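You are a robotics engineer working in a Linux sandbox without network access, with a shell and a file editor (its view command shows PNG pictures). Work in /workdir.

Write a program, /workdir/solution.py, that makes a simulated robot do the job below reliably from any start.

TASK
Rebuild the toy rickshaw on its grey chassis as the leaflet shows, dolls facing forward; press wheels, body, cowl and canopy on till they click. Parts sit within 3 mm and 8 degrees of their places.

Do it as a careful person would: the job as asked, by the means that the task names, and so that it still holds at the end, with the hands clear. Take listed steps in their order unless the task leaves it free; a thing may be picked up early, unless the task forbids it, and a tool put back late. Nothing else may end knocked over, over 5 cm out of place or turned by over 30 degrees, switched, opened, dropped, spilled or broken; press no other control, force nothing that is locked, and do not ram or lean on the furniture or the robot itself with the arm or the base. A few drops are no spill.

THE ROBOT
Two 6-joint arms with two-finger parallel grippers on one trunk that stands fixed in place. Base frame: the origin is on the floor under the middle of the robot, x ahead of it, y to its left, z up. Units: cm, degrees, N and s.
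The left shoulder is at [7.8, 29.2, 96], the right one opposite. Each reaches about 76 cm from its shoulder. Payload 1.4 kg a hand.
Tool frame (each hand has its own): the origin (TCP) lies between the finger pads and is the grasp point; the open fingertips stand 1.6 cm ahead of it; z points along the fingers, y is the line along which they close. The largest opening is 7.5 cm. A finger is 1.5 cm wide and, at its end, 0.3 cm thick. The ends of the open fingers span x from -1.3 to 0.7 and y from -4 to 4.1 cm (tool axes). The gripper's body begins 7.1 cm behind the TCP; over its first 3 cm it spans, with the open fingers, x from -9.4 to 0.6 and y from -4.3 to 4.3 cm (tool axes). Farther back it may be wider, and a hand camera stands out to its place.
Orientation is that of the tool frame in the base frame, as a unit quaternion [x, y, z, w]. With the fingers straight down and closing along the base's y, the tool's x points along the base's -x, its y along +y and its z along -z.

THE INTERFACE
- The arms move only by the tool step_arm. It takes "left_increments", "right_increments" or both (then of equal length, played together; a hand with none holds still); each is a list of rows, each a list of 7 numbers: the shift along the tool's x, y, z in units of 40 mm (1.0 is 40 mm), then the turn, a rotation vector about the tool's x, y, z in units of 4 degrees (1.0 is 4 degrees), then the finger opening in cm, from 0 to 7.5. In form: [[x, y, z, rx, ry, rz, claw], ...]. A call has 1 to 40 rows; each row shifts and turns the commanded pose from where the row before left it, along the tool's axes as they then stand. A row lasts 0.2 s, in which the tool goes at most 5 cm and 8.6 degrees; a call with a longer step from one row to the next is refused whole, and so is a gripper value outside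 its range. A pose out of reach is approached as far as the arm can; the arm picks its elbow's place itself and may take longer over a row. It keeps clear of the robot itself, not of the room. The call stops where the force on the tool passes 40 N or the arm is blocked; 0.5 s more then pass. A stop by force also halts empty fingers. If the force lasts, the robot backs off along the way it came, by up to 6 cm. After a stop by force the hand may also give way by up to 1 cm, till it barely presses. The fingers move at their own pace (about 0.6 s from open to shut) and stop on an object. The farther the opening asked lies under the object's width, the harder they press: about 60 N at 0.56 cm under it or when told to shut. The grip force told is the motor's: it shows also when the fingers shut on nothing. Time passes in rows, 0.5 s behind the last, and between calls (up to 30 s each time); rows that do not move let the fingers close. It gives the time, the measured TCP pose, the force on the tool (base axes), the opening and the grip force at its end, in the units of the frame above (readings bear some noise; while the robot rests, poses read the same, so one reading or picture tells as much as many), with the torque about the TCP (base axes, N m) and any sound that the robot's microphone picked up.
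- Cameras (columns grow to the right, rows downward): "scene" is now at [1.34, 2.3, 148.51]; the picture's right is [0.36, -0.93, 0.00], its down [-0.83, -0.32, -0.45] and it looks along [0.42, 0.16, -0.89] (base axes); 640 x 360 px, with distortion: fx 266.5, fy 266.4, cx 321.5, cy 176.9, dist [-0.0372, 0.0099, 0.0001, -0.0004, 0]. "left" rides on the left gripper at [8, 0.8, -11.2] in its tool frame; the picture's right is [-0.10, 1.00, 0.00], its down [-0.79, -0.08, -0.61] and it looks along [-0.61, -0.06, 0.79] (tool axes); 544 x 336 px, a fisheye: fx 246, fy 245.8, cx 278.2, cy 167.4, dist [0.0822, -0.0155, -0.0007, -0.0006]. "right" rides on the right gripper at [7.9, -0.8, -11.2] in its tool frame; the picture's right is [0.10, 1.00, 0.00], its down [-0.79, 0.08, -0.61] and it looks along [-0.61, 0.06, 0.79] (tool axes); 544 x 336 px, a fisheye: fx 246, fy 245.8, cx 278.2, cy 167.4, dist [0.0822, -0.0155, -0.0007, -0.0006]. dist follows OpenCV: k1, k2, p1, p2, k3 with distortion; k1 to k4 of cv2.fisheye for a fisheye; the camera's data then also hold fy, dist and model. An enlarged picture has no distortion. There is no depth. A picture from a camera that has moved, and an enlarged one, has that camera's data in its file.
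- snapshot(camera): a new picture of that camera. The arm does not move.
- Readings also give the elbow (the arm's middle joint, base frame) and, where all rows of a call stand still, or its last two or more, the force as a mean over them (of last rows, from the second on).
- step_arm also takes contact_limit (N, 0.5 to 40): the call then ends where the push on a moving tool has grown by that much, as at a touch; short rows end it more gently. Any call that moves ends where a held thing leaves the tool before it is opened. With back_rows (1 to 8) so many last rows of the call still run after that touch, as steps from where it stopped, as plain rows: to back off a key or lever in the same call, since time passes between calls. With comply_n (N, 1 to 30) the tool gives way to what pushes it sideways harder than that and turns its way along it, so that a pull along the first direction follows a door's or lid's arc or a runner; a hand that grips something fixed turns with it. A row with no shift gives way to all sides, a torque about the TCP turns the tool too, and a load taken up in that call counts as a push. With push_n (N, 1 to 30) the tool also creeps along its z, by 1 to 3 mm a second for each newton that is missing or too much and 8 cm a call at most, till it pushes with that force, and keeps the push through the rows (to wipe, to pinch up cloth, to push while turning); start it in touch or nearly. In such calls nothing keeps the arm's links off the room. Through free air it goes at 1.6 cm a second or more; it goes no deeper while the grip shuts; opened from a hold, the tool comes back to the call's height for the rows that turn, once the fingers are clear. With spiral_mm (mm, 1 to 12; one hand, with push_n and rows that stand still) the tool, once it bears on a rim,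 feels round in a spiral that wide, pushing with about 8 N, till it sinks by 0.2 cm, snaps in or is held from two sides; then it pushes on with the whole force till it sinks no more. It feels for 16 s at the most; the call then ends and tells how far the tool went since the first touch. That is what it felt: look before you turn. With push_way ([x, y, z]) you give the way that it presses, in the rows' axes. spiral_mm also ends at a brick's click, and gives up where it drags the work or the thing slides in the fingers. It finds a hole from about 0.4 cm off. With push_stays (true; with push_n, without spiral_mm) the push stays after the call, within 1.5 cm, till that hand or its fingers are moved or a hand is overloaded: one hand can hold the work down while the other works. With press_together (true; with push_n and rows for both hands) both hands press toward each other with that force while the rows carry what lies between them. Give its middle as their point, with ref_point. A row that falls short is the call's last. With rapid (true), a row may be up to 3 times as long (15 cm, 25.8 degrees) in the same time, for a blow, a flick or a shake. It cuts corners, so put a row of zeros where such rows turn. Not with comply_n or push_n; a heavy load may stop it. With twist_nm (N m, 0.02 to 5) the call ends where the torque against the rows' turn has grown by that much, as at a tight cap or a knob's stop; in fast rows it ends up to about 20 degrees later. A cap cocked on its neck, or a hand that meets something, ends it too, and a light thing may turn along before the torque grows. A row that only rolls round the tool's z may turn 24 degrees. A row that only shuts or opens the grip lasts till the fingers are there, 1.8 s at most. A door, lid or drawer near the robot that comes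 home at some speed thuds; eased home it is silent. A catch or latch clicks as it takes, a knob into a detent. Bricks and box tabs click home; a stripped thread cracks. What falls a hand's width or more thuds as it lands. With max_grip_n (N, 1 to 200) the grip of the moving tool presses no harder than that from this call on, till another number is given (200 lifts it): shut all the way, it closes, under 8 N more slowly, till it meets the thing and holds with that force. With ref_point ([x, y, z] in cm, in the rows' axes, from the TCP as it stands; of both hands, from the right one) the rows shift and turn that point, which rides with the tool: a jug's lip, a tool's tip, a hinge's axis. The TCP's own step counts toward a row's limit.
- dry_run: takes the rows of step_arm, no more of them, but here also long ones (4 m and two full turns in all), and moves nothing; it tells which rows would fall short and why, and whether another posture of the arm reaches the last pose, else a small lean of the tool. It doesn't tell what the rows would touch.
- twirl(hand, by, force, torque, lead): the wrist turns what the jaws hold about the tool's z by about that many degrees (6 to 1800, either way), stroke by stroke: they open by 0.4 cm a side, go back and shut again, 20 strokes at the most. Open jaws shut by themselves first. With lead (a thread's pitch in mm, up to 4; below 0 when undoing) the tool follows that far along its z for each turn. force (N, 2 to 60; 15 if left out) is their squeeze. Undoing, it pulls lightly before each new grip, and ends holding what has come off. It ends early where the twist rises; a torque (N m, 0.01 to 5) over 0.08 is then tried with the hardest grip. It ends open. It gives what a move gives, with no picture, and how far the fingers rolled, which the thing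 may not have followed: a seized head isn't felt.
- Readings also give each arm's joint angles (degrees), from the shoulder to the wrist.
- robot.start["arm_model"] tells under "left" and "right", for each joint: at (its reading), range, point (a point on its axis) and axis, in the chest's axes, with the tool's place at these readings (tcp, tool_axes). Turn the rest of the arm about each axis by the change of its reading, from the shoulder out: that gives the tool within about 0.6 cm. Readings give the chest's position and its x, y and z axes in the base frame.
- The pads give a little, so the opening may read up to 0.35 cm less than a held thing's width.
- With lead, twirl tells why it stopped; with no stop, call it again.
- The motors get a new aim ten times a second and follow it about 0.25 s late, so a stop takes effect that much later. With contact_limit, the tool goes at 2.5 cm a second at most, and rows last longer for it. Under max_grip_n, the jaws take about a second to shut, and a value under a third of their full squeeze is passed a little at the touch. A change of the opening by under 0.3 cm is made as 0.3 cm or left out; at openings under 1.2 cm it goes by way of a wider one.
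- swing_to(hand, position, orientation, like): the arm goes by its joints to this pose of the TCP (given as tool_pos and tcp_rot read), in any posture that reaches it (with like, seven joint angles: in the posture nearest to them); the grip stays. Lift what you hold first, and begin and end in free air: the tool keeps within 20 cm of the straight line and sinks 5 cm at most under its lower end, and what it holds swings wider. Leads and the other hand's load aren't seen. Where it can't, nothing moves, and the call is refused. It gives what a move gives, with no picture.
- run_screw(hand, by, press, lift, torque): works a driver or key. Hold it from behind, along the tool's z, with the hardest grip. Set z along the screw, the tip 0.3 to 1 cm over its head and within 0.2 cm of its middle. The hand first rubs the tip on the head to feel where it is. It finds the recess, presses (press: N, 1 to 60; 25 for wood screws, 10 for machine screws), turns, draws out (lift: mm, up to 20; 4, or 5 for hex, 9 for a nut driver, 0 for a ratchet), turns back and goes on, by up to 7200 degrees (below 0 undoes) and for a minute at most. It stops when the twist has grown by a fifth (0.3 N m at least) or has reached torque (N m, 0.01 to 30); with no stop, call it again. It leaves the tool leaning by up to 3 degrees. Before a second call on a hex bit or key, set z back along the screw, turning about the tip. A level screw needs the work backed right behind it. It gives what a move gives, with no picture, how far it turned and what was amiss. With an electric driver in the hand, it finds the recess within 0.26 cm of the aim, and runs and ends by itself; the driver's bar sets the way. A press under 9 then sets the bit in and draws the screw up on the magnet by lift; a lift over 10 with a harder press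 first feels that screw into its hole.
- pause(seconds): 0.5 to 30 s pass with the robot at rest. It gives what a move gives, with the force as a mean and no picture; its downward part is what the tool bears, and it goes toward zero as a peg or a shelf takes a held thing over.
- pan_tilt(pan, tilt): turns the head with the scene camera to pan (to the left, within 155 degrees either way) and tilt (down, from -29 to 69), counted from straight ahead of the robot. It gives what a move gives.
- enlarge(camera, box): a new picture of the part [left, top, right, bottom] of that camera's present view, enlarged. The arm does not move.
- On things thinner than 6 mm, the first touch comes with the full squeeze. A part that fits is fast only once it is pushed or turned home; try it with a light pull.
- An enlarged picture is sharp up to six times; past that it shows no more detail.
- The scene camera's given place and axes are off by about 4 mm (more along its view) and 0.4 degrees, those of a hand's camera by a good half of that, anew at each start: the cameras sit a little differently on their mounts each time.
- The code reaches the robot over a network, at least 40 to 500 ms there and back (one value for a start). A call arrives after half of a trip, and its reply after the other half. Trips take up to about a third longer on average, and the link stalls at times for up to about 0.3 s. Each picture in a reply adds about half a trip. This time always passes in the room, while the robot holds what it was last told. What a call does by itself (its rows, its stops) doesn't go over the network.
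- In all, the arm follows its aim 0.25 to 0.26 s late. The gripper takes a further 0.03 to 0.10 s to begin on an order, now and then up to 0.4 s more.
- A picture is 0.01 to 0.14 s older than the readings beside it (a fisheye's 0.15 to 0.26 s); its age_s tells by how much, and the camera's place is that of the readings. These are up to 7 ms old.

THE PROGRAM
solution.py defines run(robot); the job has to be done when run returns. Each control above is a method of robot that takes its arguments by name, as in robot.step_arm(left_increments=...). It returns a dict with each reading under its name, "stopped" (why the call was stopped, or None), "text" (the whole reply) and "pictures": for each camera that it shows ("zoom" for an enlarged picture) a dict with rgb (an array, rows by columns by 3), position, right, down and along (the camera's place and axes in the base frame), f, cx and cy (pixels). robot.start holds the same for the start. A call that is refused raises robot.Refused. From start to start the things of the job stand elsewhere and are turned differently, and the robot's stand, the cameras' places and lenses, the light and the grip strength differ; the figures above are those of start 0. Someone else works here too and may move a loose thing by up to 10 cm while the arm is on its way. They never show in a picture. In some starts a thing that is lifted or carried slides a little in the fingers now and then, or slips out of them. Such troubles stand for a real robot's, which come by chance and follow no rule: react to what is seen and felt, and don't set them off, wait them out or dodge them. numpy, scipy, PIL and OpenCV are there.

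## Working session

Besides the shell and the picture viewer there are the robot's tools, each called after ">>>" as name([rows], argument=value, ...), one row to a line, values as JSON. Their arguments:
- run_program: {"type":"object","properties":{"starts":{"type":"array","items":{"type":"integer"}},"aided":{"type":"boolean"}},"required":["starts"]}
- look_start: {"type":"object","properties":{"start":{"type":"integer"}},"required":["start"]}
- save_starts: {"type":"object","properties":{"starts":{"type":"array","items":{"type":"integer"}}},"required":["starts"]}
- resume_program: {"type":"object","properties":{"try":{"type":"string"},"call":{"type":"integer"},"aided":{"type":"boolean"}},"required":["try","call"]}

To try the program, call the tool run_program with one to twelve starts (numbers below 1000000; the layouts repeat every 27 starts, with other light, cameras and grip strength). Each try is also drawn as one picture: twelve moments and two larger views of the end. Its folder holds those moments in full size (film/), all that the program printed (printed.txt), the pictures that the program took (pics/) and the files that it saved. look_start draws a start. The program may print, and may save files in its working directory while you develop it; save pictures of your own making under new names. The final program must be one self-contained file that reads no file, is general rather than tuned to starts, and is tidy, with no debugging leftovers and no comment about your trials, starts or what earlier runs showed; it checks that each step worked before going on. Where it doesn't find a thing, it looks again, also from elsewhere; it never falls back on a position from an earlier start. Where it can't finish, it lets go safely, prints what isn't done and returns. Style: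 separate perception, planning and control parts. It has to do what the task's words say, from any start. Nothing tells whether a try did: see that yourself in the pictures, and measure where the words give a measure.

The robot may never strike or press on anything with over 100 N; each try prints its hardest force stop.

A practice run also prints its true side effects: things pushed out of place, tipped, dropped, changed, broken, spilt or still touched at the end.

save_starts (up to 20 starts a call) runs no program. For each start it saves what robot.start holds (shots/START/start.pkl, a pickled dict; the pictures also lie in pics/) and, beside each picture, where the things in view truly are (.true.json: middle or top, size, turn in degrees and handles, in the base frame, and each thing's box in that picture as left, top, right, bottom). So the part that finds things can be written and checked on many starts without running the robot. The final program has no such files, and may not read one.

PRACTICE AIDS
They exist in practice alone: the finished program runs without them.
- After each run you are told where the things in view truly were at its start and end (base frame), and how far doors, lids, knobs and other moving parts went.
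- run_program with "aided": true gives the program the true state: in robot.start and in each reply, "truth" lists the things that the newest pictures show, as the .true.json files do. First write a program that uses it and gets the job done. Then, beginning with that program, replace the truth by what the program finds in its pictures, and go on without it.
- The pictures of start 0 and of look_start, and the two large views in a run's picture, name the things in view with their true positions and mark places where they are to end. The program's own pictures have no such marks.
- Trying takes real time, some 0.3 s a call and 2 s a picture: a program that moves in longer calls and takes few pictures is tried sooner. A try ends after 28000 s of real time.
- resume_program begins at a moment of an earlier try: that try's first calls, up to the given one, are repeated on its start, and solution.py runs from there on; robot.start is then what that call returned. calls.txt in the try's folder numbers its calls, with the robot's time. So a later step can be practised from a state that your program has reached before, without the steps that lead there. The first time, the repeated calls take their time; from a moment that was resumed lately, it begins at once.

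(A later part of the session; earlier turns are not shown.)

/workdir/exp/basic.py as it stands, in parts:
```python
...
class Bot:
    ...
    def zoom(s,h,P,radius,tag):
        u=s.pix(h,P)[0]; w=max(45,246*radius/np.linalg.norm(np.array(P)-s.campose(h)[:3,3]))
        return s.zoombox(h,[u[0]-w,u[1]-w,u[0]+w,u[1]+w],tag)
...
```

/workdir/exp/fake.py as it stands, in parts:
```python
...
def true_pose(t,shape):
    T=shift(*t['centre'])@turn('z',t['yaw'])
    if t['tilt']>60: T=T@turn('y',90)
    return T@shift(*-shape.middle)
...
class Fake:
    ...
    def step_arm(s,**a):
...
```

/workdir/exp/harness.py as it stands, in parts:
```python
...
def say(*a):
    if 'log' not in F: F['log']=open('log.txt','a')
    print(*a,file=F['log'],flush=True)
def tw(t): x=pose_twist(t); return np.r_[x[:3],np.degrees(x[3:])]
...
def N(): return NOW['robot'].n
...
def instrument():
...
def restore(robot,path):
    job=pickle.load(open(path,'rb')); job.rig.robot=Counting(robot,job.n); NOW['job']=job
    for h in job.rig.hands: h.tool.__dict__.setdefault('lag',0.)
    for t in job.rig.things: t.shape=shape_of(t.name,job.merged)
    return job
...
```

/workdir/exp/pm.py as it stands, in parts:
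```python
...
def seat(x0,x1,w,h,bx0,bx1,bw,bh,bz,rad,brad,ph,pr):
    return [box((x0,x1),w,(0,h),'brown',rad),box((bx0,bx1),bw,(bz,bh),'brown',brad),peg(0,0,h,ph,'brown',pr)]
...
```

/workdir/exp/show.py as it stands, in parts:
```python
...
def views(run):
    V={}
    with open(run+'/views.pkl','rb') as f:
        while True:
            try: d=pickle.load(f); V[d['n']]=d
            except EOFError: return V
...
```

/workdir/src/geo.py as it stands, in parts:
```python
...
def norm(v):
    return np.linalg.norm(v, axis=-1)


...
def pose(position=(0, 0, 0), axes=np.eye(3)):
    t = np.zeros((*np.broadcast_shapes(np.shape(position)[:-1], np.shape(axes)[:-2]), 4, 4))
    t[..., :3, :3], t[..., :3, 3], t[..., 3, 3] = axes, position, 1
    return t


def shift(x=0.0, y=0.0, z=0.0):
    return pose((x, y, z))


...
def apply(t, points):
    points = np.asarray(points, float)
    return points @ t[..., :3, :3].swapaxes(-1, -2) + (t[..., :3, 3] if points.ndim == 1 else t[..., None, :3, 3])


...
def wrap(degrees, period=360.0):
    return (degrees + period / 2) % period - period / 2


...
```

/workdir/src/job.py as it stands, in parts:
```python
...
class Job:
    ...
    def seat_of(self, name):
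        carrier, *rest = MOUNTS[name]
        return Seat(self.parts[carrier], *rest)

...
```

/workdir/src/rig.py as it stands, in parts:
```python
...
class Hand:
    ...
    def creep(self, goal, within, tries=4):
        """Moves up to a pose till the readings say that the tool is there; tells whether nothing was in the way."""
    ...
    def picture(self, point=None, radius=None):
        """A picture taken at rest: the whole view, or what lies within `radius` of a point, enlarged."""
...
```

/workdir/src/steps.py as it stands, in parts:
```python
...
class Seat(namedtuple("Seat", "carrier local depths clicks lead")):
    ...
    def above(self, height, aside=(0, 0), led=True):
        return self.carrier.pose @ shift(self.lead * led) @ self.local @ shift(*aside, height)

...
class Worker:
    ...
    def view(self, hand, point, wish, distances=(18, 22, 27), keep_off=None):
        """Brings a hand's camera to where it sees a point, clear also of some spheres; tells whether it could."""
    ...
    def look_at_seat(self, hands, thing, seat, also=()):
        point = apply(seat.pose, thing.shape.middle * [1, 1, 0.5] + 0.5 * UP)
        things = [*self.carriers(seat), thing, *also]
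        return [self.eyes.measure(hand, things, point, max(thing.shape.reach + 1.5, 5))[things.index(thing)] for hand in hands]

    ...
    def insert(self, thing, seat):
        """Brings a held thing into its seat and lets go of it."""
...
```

```bash
cd /workdir; cat > /tmp/t.py <<'E'
import sys; sys.path.insert(0,'/workdir/exp')
from show import *
from fake import true_pose
for r in ('026_start13','026_start0','026_start7'):
  run='/workdir/runs/'+r; V=views(run)
  for n,d in V.items():
    P={k:d['camera']@t for k,t in d['placed']}
    if len(d['merged'])==4 and 'body' in P:
        o=tw(inv(P['chassis']@shift(3.52,0,1.2))@P['body'])
        if o[2]<1.5 and abs(o[0])<1 and abs(o[1])<1:
            T={t['name']:t for t in d['truth']}
            c,b=T.get('rickshaw chassis'),T.get('rear body')
            if c and b: print(r[-2:],n,o,'truth',apply(inv(true_pose(c,CHASSIS)),true_pose(b,BODY)[:3,3])-[3.52,0,1.2],b['yaw']-c['yaw'],b['tilt'])
E
python /tmp/t.py | head -60
```

```text
13 507 [ 0.2  -0.08  1.48 -0.43 -0.58 -0.3 ] truth [ 0.25 -0.01  1.4 ] 0.0 1
13 515 [ 0.03 -0.04  1.37  0.15  0.11  0.11] truth [0.11 0.   1.3 ] 0.0 1
13 522 [-0.   -0.02  1.37  0.1   0.09  0.08] truth [ 0.03 -0.06  1.3 ] 0.0 1
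13 524 [ 0.02 -0.03  1.23  0.05  0.14  0.22] truth [0.11 0.   1.2 ] 0.0 1
13 531 [ 0.01 -0.    1.25  0.13  0.27  0.14] truth [0.11 0.   1.2 ] 0.0 1
13 549 [ 0.06 -0.    1.33  0.04 -0.12  0.01] truth [0.11 0.   1.3 ] 0.0 1
13 556 [ 0.05  0.01  1.35  0.08 -0.04 -0.09] truth [0.11 0.   1.3 ] 0.0 1
13 580 [ 0.17 -0.01  1.37  0.04 -0.26  0.01] truth [ 0.25 -0.01  1.3 ] 0.0 1
13 587 [ 0.14  0.03  1.35  0.13 -0.24 -0.08] truth [ 0.25 -0.01  1.3 ] 0.0 1
13 612 [-0.   -0.02  1.23 -0.33 -0.09  0.12] truth [0.11 0.   1.2 ] 0.0 0
13 619 [-0.03  0.01  1.25 -0.23 -0.05 -0.01] truth [ 0.03 -0.06  1.2 ] 0.0 0
13 656 [ 0.21  0.07  1.22 -0.06 -0.19  0.13] truth [ 0.25 -0.01  1.2 ] 0.0 1
13 663 [ 0.18  0.09  1.21  0.01 -0.18  0.03] truth [ 0.25 -0.01  1.2 ] 0.0 1
13 668 [-0.    0.04  1.22 -0.32  0.22  0.03] truth [-0.11 -0.05  1.2 ] 0.0 1
13 675 [-0.1   0.06  1.23 -0.2   0.42 -0.03] truth [-0.11 -0.05  1.2 ] 0.0 1
13 680 [ 0.02  0.09  1.3  -0.32  0.05  0.16] truth [-0.03  0.01  1.2 ] 0.0 0
13 687 [-0.04  0.15  1.3  -0.21  0.15  0.12] truth [-0.03  0.01  1.3 ] 0.0 0
13 707 [ 0.06 -0.01  1.33 -0.1  -0.04  0.08] truth [ 0.1  -0.14  1.3 ] 0.0 1
13 714 [ 0.02  0.03  1.36 -0.02  0.06 -0.02] truth [ 0.03 -0.06  1.3 ] 0.0 1
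13 722 [ 0.03 -0.16  1.23 -0.06  0.26  0.37] truth [ 0.02 -0.2   1.2 ] 1.0 1
13 729 [ 0.02 -0.15  1.24 -0.02  0.33  0.39] truth [ 0.09 -0.28  1.2 ] 1.0 1
13 756 [ 0.03  0.04  1.41 -0.25 -0.1   0.24] truth [ 0.03 -0.06  1.4 ] 1.0 0
13 763 [ 0.    0.07  1.4  -0.1  -0.14  0.13] truth [ 0.03 -0.06  1.4 ] 1.0 0
13 771 [-0.02  0.05  1.25  0.22  0.16 -0.07] truth [ 0.03 -0.06  1.3 ] 0.0 1
13 778 [-0.04  0.09  1.25  0.3   0.17 -0.14] truth [ 0.03 -0.06  1.2 ] 0.0 1
13 809 [ 0.18 -0.03  1.3  -0.15 -0.41  0.04] truth [ 0.24 -0.15  1.3 ] 0.0 1
13 816 [ 0.14  0.01  1.31 -0.01 -0.32 -0.08] truth [ 0.24 -0.15  1.3 ] 0.0 1
13 840 [ 0.13 -0.01  1.25 -0.25 -0.19  0.15] truth [ 0.17 -0.07  1.2 ] 1.0 0
13 847 [ 0.1  -0.    1.24 -0.19 -0.23  0.12] truth [ 0.17 -0.07  1.2 ] 1.0 0
13 885 [-0.2  -0.06  1.28  0.08 -0.14 -0.13] truth [-0.12 -0.19  1.3 ] 0.0 0
13 892 [-0.21 -0.03  1.27  0.16 -0.09 -0.12] truth [-0.12 -0.19  1.2 ] 0.0 0
t0 364 [ 0.01  0.03  1.35 -0.2   0.21  0.1 ] truth [0.12 0.1  1.3 ] 1.0 1
t0 371 [ 0.    0.08  1.36 -0.23  0.05  0.19] truth [0.02 0.1  1.3 ] 1.0 1
t0 377 [-0.06  0.02  1.2  -0.    0.18  0.06] truth [0.02 0.   1.2 ] 1.0 0
t0 384 [-0.07  0.05  1.21  0.1   0.03  0.17] truth [0.02 0.   1.2 ] 1.0 0
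t0 409 [ 0.17 -0.04  1.16  0.03 -0.11 -0.12] truth [0.22 0.07 1.2 ] -1.0 0
t0 416 [ 0.16 -0.03  1.2  -0.   -0.14  0.02] truth [ 0.22 -0.03  1.2 ] -1.0 0
t0 439 [ 0.13 -0.02  1.34 -0.14 -0.07 -0.02] truth [0.12 0.1  1.3 ] 0.0 0
t0 446 [ 0.11  0.01  1.34 -0.12 -0.14 -0.  ] truth [0.12 0.1  1.3 ] 0.0 0
t7 390 [-0.11 -0.07  1.19  0.02  0.23  0.11] truth [-0.03  0.03  1.1 ] 0.0 0
t7 391 [-0.08 -0.09  1.18  0.1   0.23  0.08] truth [-0.03  0.03  1.1 ] 0.0 0
t7 422 [-0.02  0.06  1.36 -0.04  0.25 -0.11] truth [-0.12  0.01  1.3 ] 0.0 1
t7 435 [-0.08 -0.04  1.24  0.09  0.   -0.16] truth [-0.03 -0.04  1.1 ] 0.0 1
```

```bash
cd /workdir; cat > /tmp/t.py <<'E'
import sys; sys.path.insert(0,'/workdir/exp')
from show import *
for r in ('026_start13','026_start0','026_start7','026_start11'):
  run='/workdir/runs/'+r; V=views(run); seen=set()
  for n,d in V.items():
    if len(d['merged'])>=2:
        W=np.array([t['centre'] for t in d['truth'] if 'wheel' in t['name']])
        D=[round(float(norm(a-b)),2) for i,a in enumerate(W) for b in W[:i] if 5.7<norm(a-b)<6.6 ]
        if D: seen.add(tuple(D))
  print(r,sorted(seen),np.mean([s[0] for s in seen]))
E
python /tmp/t.py
cat > solution.py <<'E'
import numpy as np
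def run(robot):
    r=robot.start
    def show(tag,r): print(tag,r['left_tool_pos'],r['left_contact_force'],r['left_width'],r.get('heard'),r.get('stopped'))
    show('start',r)
    for i in range(9):
        r=robot.step_arm(left_increments=[[0,0,0.15/4,0,0,0,0]]); show(i,r)
        if r['left_contact_force'][2]>22: break
    r=robot.enlarge(camera='right',box=[200,90,360,250])
E
```

```text
026_start13 [(6.04,), (6.07,), (6.08,), (6.1,), (6.12,), (6.13,), (6.17,), (6.19,), (6.24,)] 6.126666666666667
026_start0 [(6.06,), (6.08,), (6.1,), (6.11,), (6.14,), (6.16,), (6.17,), (6.2,), (6.21,), (6.24,)] 6.147
026_start7 [(6.09,), (6.1,), (6.13,), (6.14,), (6.16,), (6.18,), (6.23,)] 6.147142857142858
026_start11 [(6.07,), (6.09,), (6.1,), (6.11,), (6.12,), (6.13,), (6.15,), (6.16,), (6.17,), (6.19,), (6.2,), (6.21,), (6.23,)] 6.148461538461539
```

>>> resume_program(try="026_start13", call=533, aided=true)

```text
start 13: the program ran to its end; ended at 538 s after 10 calls; force stops 0; side effects: auto body is still touched; picture: runs/027_start13/film.png
truly, at the start (base frame, cm): rickshaw chassis middle [42.0, 6.2, 75.0], turned -96.0 degrees; rear bench middle [53.5, 32.8, 76.4], turned -87.0 degrees; passenger doll middle [53.9, 24.8, 76.4], turned -87.0 degrees; driver seat middle [41.9, -10.2, 76.0], turned -89.0 degrees; driver doll middle [59.8, -21.1, 76.0], turned 38.0 degrees; handlebar middle [44.9, -16.3, 75.7], turned 158.0 degrees; toy suitcase middle [42.1, -31.4, 75.2], turned -89.0 degrees; rickshaw wheel middle [43.0, 43.8, 74.9], turned -87.0 degrees; rickshaw wheel middle [43.3, 36.8, 74.9], turned -87.0 degrees; rickshaw wheel middle [43.6, 29.8, 74.9], turned -87.0 degrees; rickshaw wheel middle [43.9, 22.8, 74.9], turned -87.0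 degrees; rear body middle [53.1, 42.4, 76.0], turned -87.0 degrees; front cowl middle [52.2, -11.4, 75.7], turned -89.0 degrees; rickshaw canopy middle [53.2, -30.0, 77.5], turned 4.0 degrees; white parts tray middle [47.2, -21.3, 74.8], turned -89.0 degrees; cream parts tray middle [49.3, 33.6, 74.7], turned -87.0 degrees
truly, at the end (base frame, cm): rickshaw chassis middle [37.4, 6.2, 76.0], turned 139.0 degrees; rear bench middle [53.5, 32.8, 76.4], turned -87.0 degrees; passenger doll middle [53.9, 24.8, 76.4], turned -87.0 degrees; driver seat middle [41.9, -10.2, 76.0], turned -89.0 degrees; driver doll middle [59.8, -21.1, 76.0], turned 38.0 degrees; handlebar middle [44.9, -16.3, 75.7], turned 158.0 degrees; toy suitcase middle [42.1, -31.4, 75.2], turned -89.0 degrees; rickshaw wheel middle [32.6, 11.5, 75.7], turned 139.0 degrees; rickshaw wheel middle [31.4, 10.1, 75.7], turned -41.0 degrees; rickshaw wheel middle [43.0, 5.4, 75.7], turned -43.0 degrees; rickshaw wheel middle [39.0, 0.8, 75.7], turned -42.0 degrees; rear body middle [40.5, 3.6, 79.0], turned 139.0 degrees; front cowl middle [52.2, -11.4, 75.7], turned -89.0 degrees; rickshaw canopy middle [53.2, -30.0, 77.5], turned 4.0 degrees; white parts tray middle [47.2, -21.3, 74.8], turned -89.0 degrees; cream parts tray middle [49.3, 33.6, 74.7], turned -87.0 degrees
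start [40.43, 2.1, 81.3] [-0.9, -0.3, 5.5] 5.4 None None
0 [40.44, 2.15, 81.26] [0.6, -2.5, 10.2] 5.4 None None
1 [40.37, 2.09, 81.21] [0.0, -0.2, 9.4] 5.4 None None
2 [40.42, 2.15, 81.19] [-0.3, -0.1, 11.8] 5.4 None None
3 [40.41, 2.17, 81.17] [0.7, -1.8, 14.0] 5.4 None None
4 [40.38, 2.18, 81.11] [0.5, -1.8, 17.6] 5.4 None None
5 [40.41, 2.23, 81.07] [-0.2, -0.3, 17.9] 5.4 None None
6 [40.4, 2.24, 81.01] [0.4, -1.5, 21.7] 5.4 None None
7 [40.4, 2.28, 80.97] [0.2, -2.5, 22.0] 5.4 None None
8 [40.36, 2.3, 80.95] [-1.3, -1.4, 22.8] 5.4 None None
```

```bash
cd /workdir; cat > /tmp/t.py <<'E'
import sys; sys.path.insert(0,'/workdir/exp')
from show import *
for r in ('026_start13','026_start0','026_start7','026_start11'):
  run='/workdir/runs/'+r; V=views(run); last=None
  for n,d in V.items():
    c=[t for t in d['truth'] if 'chassis' in t['name']]
    if len(d['merged'])>=4 and c and c[0]['tilt']<2:
        T=inv(true_pose(c[0],CHASSIS))
        W=sorted([(*np.round(apply(T,t['centre']),1)[:2].tolist(),int(wrap(t['yaw']-c[0]['yaw'],180)),t['tilt'],t['size']) for t in d['truth'] if 'wheel' in t['name']],key=lambda w:(round(w[0]/5),w[1]))
        s=[w[2:4] for w in W]
        if len(W)==4 and s!=last: print(r[-2:],n,len(d['merged']),[w[:4] for w in W]); last=s
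E
python /tmp/t.py | awk 'NR%2==1' | head -40;  awk '/CHECKPOINT mount_wheel_1/{f=1} /CHECKPOINT mount_wheel_3/{f=0} f' runs/026_start13/log.txt | grep -A16 "push " | cut -c1-150 | sed 's/  */ /g' | head -40
```

```text
13 446 4 [(2.9, -3.1, -16, 89), (2.8, 3.1, 35, 91), (14.6, -0.9, -1, 89), (14.6, 1.1, -1, 91)]
13 560 4 [(2.9, -3.1, 0, 90), (2.9, 3.2, 0, 90), (14.6, -0.9, 0, 90), (14.6, 1.1, 0, 90)]
13 630 4 [(2.9, -3.1, 0, 90), (2.9, 3.2, 0, 90), (14.6, -0.9, 0, 90), (14.7, 1.0, 0, 90)]
13 722 4 [(2.9, -3.1, 0, 90), (2.9, 3.0, 0, 90), (14.6, -0.9, 0, 90), (14.6, 0.9, 0, 90)]
t0 388 4 [(2.9, -3.0, -1, 90), (2.9, 3.1, -1, 90), (14.7, -1.0, 39, 90), (14.6, 0.9, 7, 90)]
t0 469 5 [(2.9, -3.0, 0, 90), (2.8, 3.1, 0, 90), (14.7, -0.9, -40, 90), (14.7, 1.0, -4, 90)]
t7 347 4 [(2.9, -3.0, 0, 90), (2.8, 3.1, -3, 90), (14.6, -1.0, 0, 90), (14.6, 0.9, -5, 90)]
t7 547 6 [(2.8, -3.1, 0, 90), (2.8, 3.1, -3, 90), (14.6, -0.9, 0, 90), (14.7, 1.0, -5, 90)]
t7 691 6 [(2.9, -3.1, 1, 90), (2.8, 3.1, -3, 90), (14.7, -0.8, 0, 90), (14.7, 1.0, -5, 90)]
11 362 4 [(2.8, -3.0, 0, 90), (2.8, 3.1, -3, 90), (14.6, -1.0, 0, 90), (14.6, 1.0, 0, 90)]
11 728 6 [(2.8, -3.1, -1, 90), (2.9, 3.0, -4, 90), (14.7, -1.0, -1, 90), (14.7, 0.9, -1, 90)]
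11 765 6 [(2.9, -3.1, 0, 90), (2.9, 3.1, -4, 90), (14.7, -1.0, 0, 90), (14.7, 0.9, 0, 90)]
 push 75 wheel off [ 0. 0.09 1.06 0.59 0.17 -0.14]
 76 [ 0.03 0.01 0.88 0.79 0.52 -0.05] F [ 0.24 -1.3 0.36]
 77 [-0.04 -0.07 0.72 1.08 0.38 -0.12] F [-0.03 -0.83 1.43]
 78 [-0.04 -0.08 0.39 0.17 0.09 0.06] F [ 0.3 -1.42 0.55]
 79 [-0.04 -0.04 0.29 0.1 0.15 -0.2 ] F [-0.45 -0.9 0.73]
 80 [-0.03 -0.11 0.3 1. -0.14 -0.07] F [-0.27 -1.26 2.64]
 81 [-0.03 -0.11 0.19 0.63 0.12 -0.28] F [ 0.66 -1.09 2.02]
 82 [-0.1 -0.13 0.18 0.98 -0.57 -0.36] F [ 0.01 -0.2 3.42]
 83 [-0.01 -0.14 0.1 0.79 -0.75 -0.2 ] F [-0.74 0.4 4.95]
 84 [ 0.03 -0.23 0.03 0.65 -0.62 -0.1 ] F [-0.2 -0.75 7.74]
 85 [ 0.08 -0.26 -0.08 0.64 -0.9 0.11] F [0.01 1.76 9.21]
 86 [ 0.03 -0.26 -0.13 0.68 -0.9 0.09] F [-0.23 3.15 11.31]
 87 [ 0.01 -0.17 -0.28 0.52 -1.1 0.24] F [-0.86 1.01 13.2 ]
 88 [ 0.06 -0.17 -0.39 1.13 -1.09 0.13] F [-1.09 1.35 12.83]
 89 [ 0.16 -0.22 -0.52 0.74 -1.25 -0.18] F [-0.83 2.01 17.62]
 SOUND 90 snap
 90 [ 0.15 -0.27 -0.57 0.57 -1.46 0.34] F [ 0.41 3.28 22.35]
--
 push 121 wheel off [-0.04 0. 0.92 0.01 0.15 0.13]
 122 [ 0.05 0.14 0.84 0.19 -0.06 0.25] F [-0.44 -1.3 -0.32]
 123 [ 0.13 -0. 0.75 0.27 -0.09 0.28] F [ 0.28 1.31 -0.32]
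 124 [ 0.11 0.16 0.72 0.44 -0.31 0.24] F [ 0.24 0.01 -0.71]
 125 [ 0.09 0.19 0.68 0.95 -0.14 0.14] F [ 1.65 -0.55 2.46]
 126 [ 0.15 0.15 0.57 0.7 -0.02 0.12] F [ 1.17 -0.25 3.48]
 127 [ 0.13 0.15 0.47 0.52 -0.02 0.54] F [1.36 0.18 3.85]
 128 [ 0.18 0.16 0.32 0.51 -0.13 0.38] F [0.55 0.26 5.47]
 129 [ 0.22 0.16 0.27 0.68 -0.08 0.76] F [0.76 1.08 5.57]
 130 [ 0.22 0.14 0.16 0.82 -0.46 0.96] F [1.9 0.71 8.5 ]
 131 [ 0.15 0.06 0.05 0.59 -0.19 0.66] F [ 0.45 1.26 10.68]
 132 [ 0.09 0.05 -0.03 0.72 0.3 1.15] F [ 0.35 1.88 12.31]
 133 [ 0.1 0.05 -0.07 0.62 0.17 1.38] F [-0.92 0.99 13.55]
 134 [ 0.12 0.03 -0.16 0.37 0.14 1.16] F [ 0.28 1.4 17. ]
 135 [ 0.05 0.01 -0.28 0.21 0.23 1.2 ] F [ 0.07 -0.3 18.49]
 136 [ 0.1 -0.05 -0.37 0.07 -0.18 1.79] F [-0.01 1.67 21.17]
 137 [ 0.12 -0.06 -0.41 0.08 -0.3 1.72] F [-0.81 3.85 23.46]
--
 push 153 wheel off [-0.06 0.04 0.91 -0.3 0.1 0.35]
 154 [-0.1 -0.15 0.68 -0.62 -0.03 0.4 ] F [-0.14 -0.2 1.52]
 155 [ 0.05 0.03 0.48 -0.38 -0.56 0.1 ] F [-1.75 -2.22 1.17]
 156 [ 0.05 -0.02 0.46 -0.26 0.06 0.25] F [-0.39 -1.78 0.64]
```

```bash
cd /workdir; cat > solution.py <<'E'
import numpy as np
def run(robot):
    r=robot.start
    def show(tag,r): print(tag,r['clock'],r['left_tool_pos'],r['left_contact_force'],r['left_width'],r.get('heard'),r.get('stopped'))
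    def truth():
        r=robot.enlarge(camera='right',box=[200,90,360,250]); print([(t['centre'],t['yaw'],t['tilt']) for t in r['truth'] if 'chassis' in t['name'] or 'body' in t['name']])
    show('start',r)
    r=robot.step_arm(left_increments=[[0,0,-0.2/4,0,0,0,0]]); show('up',r); truth()
    r=robot.step_arm(left_increments=[[0,0,0,0,0,0,0]]*3,push_n=10,spiral_mm=3); show('spiral',r); print(r['text'][:700]); truth()
E
```

```text
(no output)
```

>>> resume_program(try="026_start13", call=533, aided=true)

```text
start 13: the program ran to its end; ended at 548 s after 4 calls; force stops 0; side effects: auto body is still touched; picture: runs/028_start13/film.png
truly, at the start (base frame, cm): rickshaw chassis middle [42.0, 6.2, 75.0], turned -96.0 degrees; rear bench middle [53.5, 32.8, 76.4], turned -87.0 degrees; passenger doll middle [53.9, 24.8, 76.4], turned -87.0 degrees; driver seat middle [41.9, -10.2, 76.0], turned -89.0 degrees; driver doll middle [59.8, -21.1, 76.0], turned 38.0 degrees; handlebar middle [44.9, -16.3, 75.7], turned 158.0 degrees; toy suitcase middle [42.1, -31.4, 75.2], turned -89.0 degrees; rickshaw wheel middle [43.0, 43.8, 74.9], turned -87.0 degrees; rickshaw wheel middle [43.3, 36.8, 74.9], turned -87.0 degrees; rickshaw wheel middle [43.6, 29.8, 74.9], turned -87.0 degrees; rickshaw wheel middle [43.9, 22.8, 74.9], turned -87.0 degrees; rear body middle [53.1, 42.4, 76.0], turned -87.0 degrees; front cowl middle [52.2, -11.4, 75.7], turned -89.0 degrees; rickshaw canopy middle [53.2, -30.0, 77.5], turned 4.0 degrees; white parts tray middle [47.2, -21.3, 74.8], turned -89.0 degrees; cream parts tray middle [49.3, 33.6, 74.7], turned -87.0 degrees
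truly, at the end (base frame, cm): rickshaw chassis middle [37.4, 6.2, 76.0], turned 139.0 degrees; rear bench middle [53.5, 32.8, 76.4], turned -87.0 degrees; passenger doll middle [53.9, 24.8, 76.4], turned -87.0 degrees; driver seat middle [41.9, -10.2, 76.0], turned -89.0 degrees; handlebar middle [44.9, -16.3, 75.7], turned 158.0 degrees; toy suitcase middle [42.1, -31.4, 75.2], turned -89.0 degrees; rickshaw wheel middle [32.7, 11.5, 75.7], turned 139.0 degrees; rickshaw wheel middle [31.4, 10.1, 75.7], turned -41.0 degrees; rickshaw wheel middle [43.0, 5.4, 75.7], turned -42.0 degrees; rickshaw wheel middle [39.0, 0.8, 75.7], turned -41.0 degrees; rear body middle [40.6, 3.5, 78.9], turned 140.0 degrees; front cowl middle [52.2, -11.4, 75.7], turned -89.0 degrees; rickshaw canopy middle [53.2, -30.0, 77.5], turned 4.0 degrees; white parts tray middle [47.2, -21.3, 74.8], turned -89.0 degrees; cream parts tray middle [49.3, 33.6, 74.7], turned -87.0 degrees; rickshaw leaflet middle [72.7, -19.3, 87.3], turned -89.0 degrees
start 529.7 [40.43, 2.1, 81.3] [-0.9, -0.3, 5.5] 5.4 None None
up 530.5 [40.43, 2.13, 81.33] [0.1, 0.3, 5.0] 5.4 None None
[([37.4, 6.2, 76.0], 139.0, 0), ([40.5, 3.5, 79.0], 139.0, 1)]
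spiral 547.5 [40.39, 2.03, 81.17] [-0.7, 1.1, 7.2] 5.4 None None
clock: 547.5
left_tool_pos: [40.39, 2.03, 81.17]
left_tcp_rot: [0.34, 0.94, -0.015, 0.026]
left_contact_force: [-0.7, 1.1, 7.2]
left_mean force: [-0.38, -0.33, 8.27]
left_moment: [0.13, -0.15, 0.02]
left_width: 5.4
left_gripper_force: 53.6
left_joint angles: [39.0, 52.5, 0.0, 66.5, 57.5, 89.4, -0.7]
left_elbow: [23.8, 15.58, 112.1]
right_tool_pos: [41.32, -9.28, 83.97]
right_tcp_rot: [-0.515, 0.692, 0.452, 0.23]
right_contact_force: [-0.3, 0.2, 0.1]
right_mean force: [0.08, -0.05, -0.12]
right_moment: [0.0, 0.0, -0.01]
right_width: 6.01
right_gripper_force: 0.0
right_joint angles: [12.3, 38.7, 0.0, 98.0, 38.5, 29.3, -58.1]
right_elbow: [24.11, -26.0, 116.59]
left joints allow a turn about th
[([37.4, 6.2, 76.0], 139.0, 0), ([40.6, 3.5, 78.9], 140.0, 1)]
```

```bash
cd /workdir; cat > solution.py <<'E'
import sys; sys.path.insert(0,'/workdir/exp')
from harness import *
import harness as H
def run(robot):
    instrument(); job=restore(robot,'/workdir/runs/026_start13/state_733.pkl'); rig,W=job.rig,job.worker
    L,R=rig.hands; th=job.parts['body']; seat=job.seat_of('body'); ch=job.chassis
    fwd=ch.pose[:3,0]; point=apply(seat.pose,(-0.7,0,1.2))
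    W.view(R,point,lambda s:60*(1-s@fwd),(16,19,23))
    W.look_at_seat([L,R],th,seat)
    for h in (1.6,1.3):
        L.creep(seat.above(h)@inv(th.local),0.055); W.look_at_seat([L,R],th,seat); say(tw(inv(seat.pose)@th.pose))
    for y in(-2.55,2.55): R.picture(apply(seat.pose,(-0.7,y,1.2)),2); say('zoom',N())
    R.picture(point,5); say('zoom',N())
E
```

```text
(no output)
```

>>> resume_program(try="026_start13", call=733, aided=true)

```text
start 13: the program ran to its end; ended at 703 s after 17 calls; force stops 0; side effects: auto body is still touched; picture: runs/029_start13/film.png
truly, at the start (base frame, cm): rickshaw chassis middle [42.0, 6.2, 75.0], turned -96.0 degrees; rear bench middle [53.5, 32.8, 76.4], turned -87.0 degrees; passenger doll middle [53.9, 24.8, 76.4], turned -87.0 degrees; driver seat middle [41.9, -10.2, 76.0], turned -89.0 degrees; driver doll middle [59.8, -21.1, 76.0], turned 38.0 degrees; handlebar middle [44.9, -16.3, 75.7], turned 158.0 degrees; toy suitcase middle [42.1, -31.4, 75.2], turned -89.0 degrees; rickshaw wheel middle [43.0, 43.8, 74.9], turned -87.0 degrees; rickshaw wheel middle [43.3, 36.8, 74.9], turned -87.0 degrees; rickshaw wheel middle [43.6, 29.8, 74.9], turned -87.0 degrees; rickshaw wheel middle [43.9, 22.8, 74.9], turned -87.0 degrees; rear body middle [53.1, 42.4, 76.0], turned -87.0 degrees; front cowl middle [52.2, -11.4, 75.7], turned -89.0 degrees; rickshaw canopy middle [53.2, -30.0, 77.5], turned 4.0 degrees; white parts tray middle [47.2, -21.3, 74.8], turned -89.0 degrees; cream parts tray middle [49.3, 33.6, 74.7], turned -87.0 degrees
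truly, at the end (base frame, cm): rickshaw chassis middle [37.3, 6.2, 76.0], turned 139.0 degrees; rear bench middle [53.5, 32.8, 76.4], turned -87.0 degrees; passenger doll middle [53.9, 24.8, 76.4], turned -87.0 degrees; driver seat middle [41.9, -10.2, 76.0], turned -89.0 degrees; handlebar middle [44.9, -16.3, 75.7], turned 158.0 degrees; toy suitcase middle [42.1, -31.4, 75.2], turned -89.0 degrees; rickshaw wheel middle [32.6, 11.6, 75.7], turned 139.0 degrees; rickshaw wheel middle [31.3, 10.1, 75.7], turned -41.0 degrees; rickshaw wheel middle [42.9, 5.5, 75.7], turned -41.0 degrees; rickshaw wheel middle [38.9, 0.8, 75.7], turned -41.0 degrees; rear body middle [40.6, 3.6, 79.0], turned 139.0 degrees; front cowl middle [52.2, -11.4, 75.7], turned -89.0 degrees; rickshaw canopy middle [53.2, -30.0, 77.5], turned 4.0 degrees; white parts tray middle [47.2, -21.3, 74.8], turned -89.0 degrees; cream parts tray middle [49.3, 33.6, 74.7], turned -87.0 degrees; rickshaw leaflet middle [72.7, -19.3, 87.3], turned -89.0 degrees
```

```bash
cd /workdir; cut -c1-140 runs/029_start13/log.txt | sed 's/  */ /g' | tail -22; python - <<'E'
import cv2,glob,numpy as np
fs=sorted(glob.glob('/workdir/runs/029_start13/pics/*zoom.png'))[-3:]
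ims=[(255*(cv2.imread(f)[::-1,::-1]/255.)**.55).astype(np.uint8) for f in fs]; print([i.shape for i in ims]); cv2.imwrite('/tmp/a.png',np.hstack(ims))
E
```

```text
 view 733 right False [ 40.18 -23.51 83.2 ]
 see 734 l chassis ag 0.93 ext 10 sur 0.7 [-0.01 0.07 0.01 0.04 0.01 0.07]
 see 734 l body ag 0.91 ext 40 sur 0.3 [-0. -0. -0. -0.01 0.02 0.01]
 see 735 r chassis ag 0.71 0.72 0.71 ext 46 sur 1.5 [ 0.01 0.06 -0.03 0.01 0.01 0.07]
 see 735 r body ag 0.94 ext 43 sur 1.5 [ 0.01 0. -0.05 -0.04 -0. 0.01]
 see 740 l chassis ag 0.91 ext 10 sur 0.9 [-0.01 -0.05 0. -0.06 0.01 -0.06]
 see 740 l body ag 0.89 ext 40 sur 0.2 [-0. -0. -0. -0. 0.01 0. ]
 see 741 r chassis ag 0.70 0.73 0.65 ext 46 sur 1.1 [ 0.01 0.02 -0.01 0.04 -0.01 0.05]
 see 741 r body ag 0.93 ext 43 sur 1.4 [ 0.03 0.01 -0.02 -0.03 -0.04 -0. ]
[ 0.03 0.1 1.56 0.12 0.09 -0.14]
 see 746 l chassis ag 0.90 ext 10 sur 0.3 [ 0. -0.01 0. -0.01 0. -0.04]
 see 746 l body ag 0.89 ext 40 sur 0.2 [-0. -0. -0. -0.01 0.01 0. ]
 see 747 r chassis ag 0.71 0.70 0.71 ext 42 sur 0.5 [ 0. 0. -0. 0. -0.01 0.02]
 see 747 r body ag 0.87 ext 43 sur 0.8 [ 0.02 -0. 0. -0.03 0.01 0.01]
[-0.03 -0.13 1.23 -0.34 -0.11 -0.15]
zoom 748
zoom 749
zoom 750
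[(544, 544, 3), (544, 544, 3), (544, 544, 3)]
```

View /tmp/a.png

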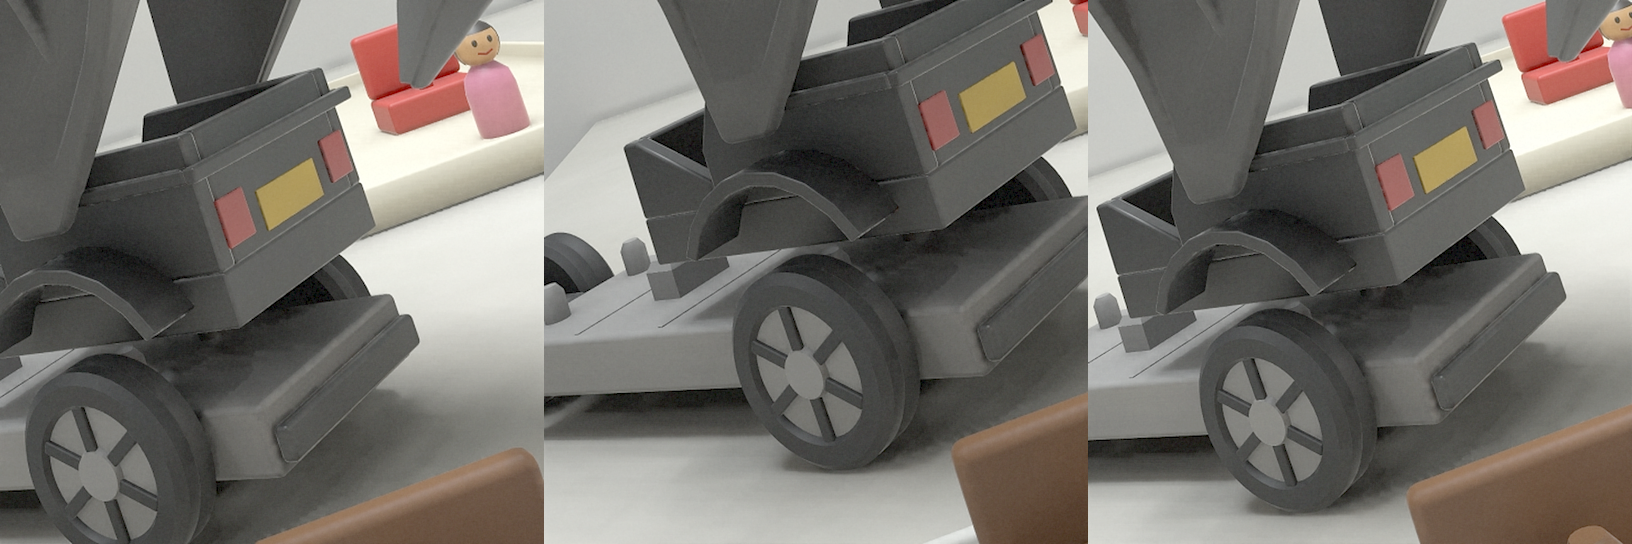

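```bash
cd /workdir; ls runs | tail -4; cat solution.py | head -5
```

```text
026_start7
027_start13
028_start13
029_start13
import sys; sys.path.insert(0,'/workdir/exp')
from harness import *
import harness as H
def run(robot):
    instrument(); job=restore(robot,'/workdir/runs/026_start13/state_733.pkl'); rig,W=job.rig,job.worker
```

```bash
cd /workdir; awk '/CHECKPOINT mount_the_handlebar/{f=1} f' runs/026_start11/log.txt | grep -v "PAUSE\|STOP" | cut -c1-130 | sed 's/  */ /g' | sed -n 1,62p
```

```text
CHECKPOINT mount_the_handlebar call 661 clock 806.5 cpu 45
 take 661 handlebar right w 0.96 at [ 0. -0.39 0.57] z [ 0. -0.59 -0.81] x [ 0. 0.81 -0.59] 
 see 669 r handlebar ag 0.79 0.84 0.89 ext 7 sur 1.8 [ 0.39 0.3 -0.13 0.06 -0.05 0.18]
 see 677 r handlebar ag 0.81 0.90 0.91 ext 7 sur 1.0 [ 0.04 0.11 0.07 -0.07 0.13 0.09]
 grip 680 right 0 -> 0.86 52.3 [ 0.3 -0.5 -0.6]
 see 688 r handlebar ag 0.96 ext 5 sur 0.8 [ 0. 0.08 0.09 -0.41 0.15 0.13]
 view 691 left True [37.96 20.46 96.51]
 see 692 l chassis ag 0.85 ext 89 sur 1.6 [ 0.09 -0.14 -0.27 0.21 -0.13 0.13]
 see 692 l seat ag 0.94 ext 13 sur 0.1 [ 0. -0. 0. 0.02 0.03 -0.06]
 see 692 l bench ag 0.96 ext 10 sur 0.6 [-0. 0. 0.01 0.21 -0.02 0.02]
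 see 700 r chassis ag 0.84 0.83 0.83 ext 47 sur 1.1 [-0.21 -0.06 -0.12 0.16 0.12 -0.1 ]
 see 700 r handlebar ag 0.93 ext 5 sur 0.3 [-0. 0.04 0.02 -0.15 -0.01 0.03]
 see 701 l chassis ag 0.87 ext 48 sur 0.6 [-0. 0. -0.01 -0.07 0.03 0.02]
 see 701 l handlebar ag 0.68 0.82 0.89 ext 5 sur 0.7 [ 0.02 -0.07 -0.04 -0.01 0.16 0.03]
 see 709 r chassis ag 0.85 0.85 0.85 ext 45 sur 1.1 [ 0.01 0.02 0.02 -0.21 0.01 -0.04]
 see 709 r handlebar ag 0.90 ext 5 sur 0.2 [-0. 0.01 0. 0.01 0.01 -0.02]
 see 710 l chassis ag 0.86 ext 47 sur 0.7 [-0.01 -0.01 -0.01 -0.05 0.01 0.03]
 see 710 l handlebar ag 0.73 0.85 0.92 ext 5 sur 0.4 [ 0.01 0. -0. -0.05 0.05 0.12]
 push 714 handlebar off [-0.03 -0.07 1.04 -0.01 0.06 0.2 ]
 715 [-0.05 -0.15 0.95 -0.39 0.14 0.13] F [0.25 1.4 1.88]
 716 [-0.03 -0.21 0.94 -0.91 0.23 0.25] F [0.87 1.21 2.97]
 717 [-0.05 -0.24 0.9 -0.91 0.23 0.29] F [0.62 3.06 4.25]
 718 [-0.06 -0.35 0.91 -1.2 0.25 0.26] F [0.33 3.07 5.75]
 719 [-0.09 -0.54 0.85 -1.69 0.35 0.36] F [1.35 5.3 8.71]
 720 [-0.11 -0.69 1.02 -1.85 0.11 0.28] F [-0.29 0.41 -1.9 ]
 pushed 720 False
 see 728 r chassis ag 0.87 ext 44 sur 1.1 [ 0.05 -0.06 0.03 -0.26 -0.01 -0.24]
 see 728 r handlebar ag 0.82 0.83 0.84 ext 5 sur 0.2 [-0. 0. 0.01 0. -0. 0. ]
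 see 729 l chassis ag 0.85 0.86 0.86 ext 49 sur 1.2 [-0.04 -0.05 -0.01 -0.05 -0.02 -0.04]
 see 729 l handlebar ag 0.73 0.87 0.92 ext 5 sur 0.2 [0. 0.01 0.01 0.03 0.02 0. ]
 see 738 r chassis ag 0.85 ext 46 sur 1.2 [-0.08 0.01 -0. -0.05 0.06 -0.1 ]
 see 738 r handlebar ag 0.86 ext 5 sur 0.2 [-0. 0. 0. -0.01 0.02 -0.02]
 see 739 l chassis ag 0.85 0.85 0.86 ext 47 sur 0.6 [ 0. -0.02 -0.01 -0.01 -0.02 -0.03]
 see 739 l handlebar ag 0.72 0.87 0.91 ext 5 sur 0.3 [ 0. -0.01 -0. 0. 0.02 -0.05]
 push 743 handlebar off [-0.02 -0.05 1.08 -0.12 -0. 0.13]
 744 [-0.02 -0.02 1.02 -0.23 0.03 0.04] F [-0.28 0.55 2.6 ]
 745 [-0.05 -0.18 0.95 -0.5 0.08 0.09] F [0.83 1.31 3.28]
 746 [-0.07 -0.33 0.93 -0.92 0.09 0.07] F [-0.23 1.98 6.58]
 747 [-0.17 -0.47 0.89 -1.07 0.32 0.04] F [-0.33 2.6 8.68]
 748 [-0.21 -0.49 0.98 -1.37 0.42 -0.28] F [-0.5 0.78 0.8 ]
 pushed 748 False
 see 756 r chassis ag 0.86 ext 46 sur 1.7 [ 0.01 -0.08 0.09 -0.17 0.12 -0.14]
 see 756 r handlebar ag 0.89 ext 5 sur 0.2 [-0. 0.01 0. 0.02 0.02 0.01]
 see 757 l chassis ag 0.86 ext 49 sur 0.7 [-0.03 -0.02 -0.01 0.01 -0.05 0. ]
 see 757 l handlebar ag 0.66 0.83 0.93 0.89 ext 5 sur 1.0 [-0.02 -0.32 0.35 5.1 0.18 1.03]
 see 765 r chassis ag 0.81 0.80 0.81 ext 41 sur 1.3 [-0.04 -0.02 -0.05 -0.04 -0.06 -0.18]
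 see 765 r handlebar ag 0.73 0.58 0.57 ext 4 sur 1.2 [ 0.02 0.2 -0.37 0.49 0.23 0.21]
 see 766 l chassis ag 0.85 0.85 0.84 ext 49 sur 1.2 [ 0.02 -0.1 -0.16 -0.53 -0.02 -0.39]
 see 766 l handlebar ag 0.74 0.79 0.90 ext 5 sur 0.8 [ 0.01 -0.04 -0.02 -0.22 0.02 0.07]
 see 777 r chassis ag 0.83 0.82 0.83 ext 40 sur 0.7 [-0.02 -0.01 -0.01 -0.03 -0.02 -0.09]
 see 777 r handlebar ag 0.72 0.76 0.84 ext 5 sur 0.3 [-0.01 -0. 0. -0.11 0.2 0.02]
 see 778 l chassis ag 0.83 0.81 0.83 ext 47 sur 0.3 [-0. -0. -0. 0.04 -0.02 -0.02]
 see 778 l handlebar ag 0.72 0.78 0.79 ext 7 sur 0.5 [ 0.01 -0.01 -0.01 -0.04 0.04 -0.03]
 see 789 r chassis ag 0.84 0.83 0.83 ext 41 sur 1.1 [ 0.06 -0.03 0. -0.04 -0.04 0.02]
 see 789 r handlebar ag 0.65 0.78 0.79 ext 5 sur 0.3 [-0. 0. -0. -0.05 0.13 0.01]
 see 790 l chassis ag 0.83 0.81 0.82 ext 47 sur 0.3 [-0. -0.01 -0. 0.01 -0.02 -0. ]
 see 790 l handlebar ag 0.71 0.79 0.87 ext 7 sur 0.3 [ 0. -0.01 -0.01 0.01 0.01 0.01]
 push 794 handlebar off [ 0.12 -0.03 1.09 0.14 -0.1 0.06]
 795 [ 0.14 -0. 0.94 0.23 -0.16 0.12] F [-0.24 -1.27 0.71]
 796 [ 0.15 -0.09 0.89 -0.08 -0.16 0.3 ] F [0.63 2.08 3.18]
 797 [ 0.09 -0.27 0.88 -0.53 -0.17 0.27] F [-0.07 0.31 3.7 ]
 798 [ 0.03 -0.46 0.85 -0.89 -0.06 0.25] F [0.13 1.46 4.09]
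```

```bash
cd /workdir; K=1.2 C=2 python exp/show.py 026_11 709 709r 710 710r 2>&1 | tail -3
```

```text
(no output)
```

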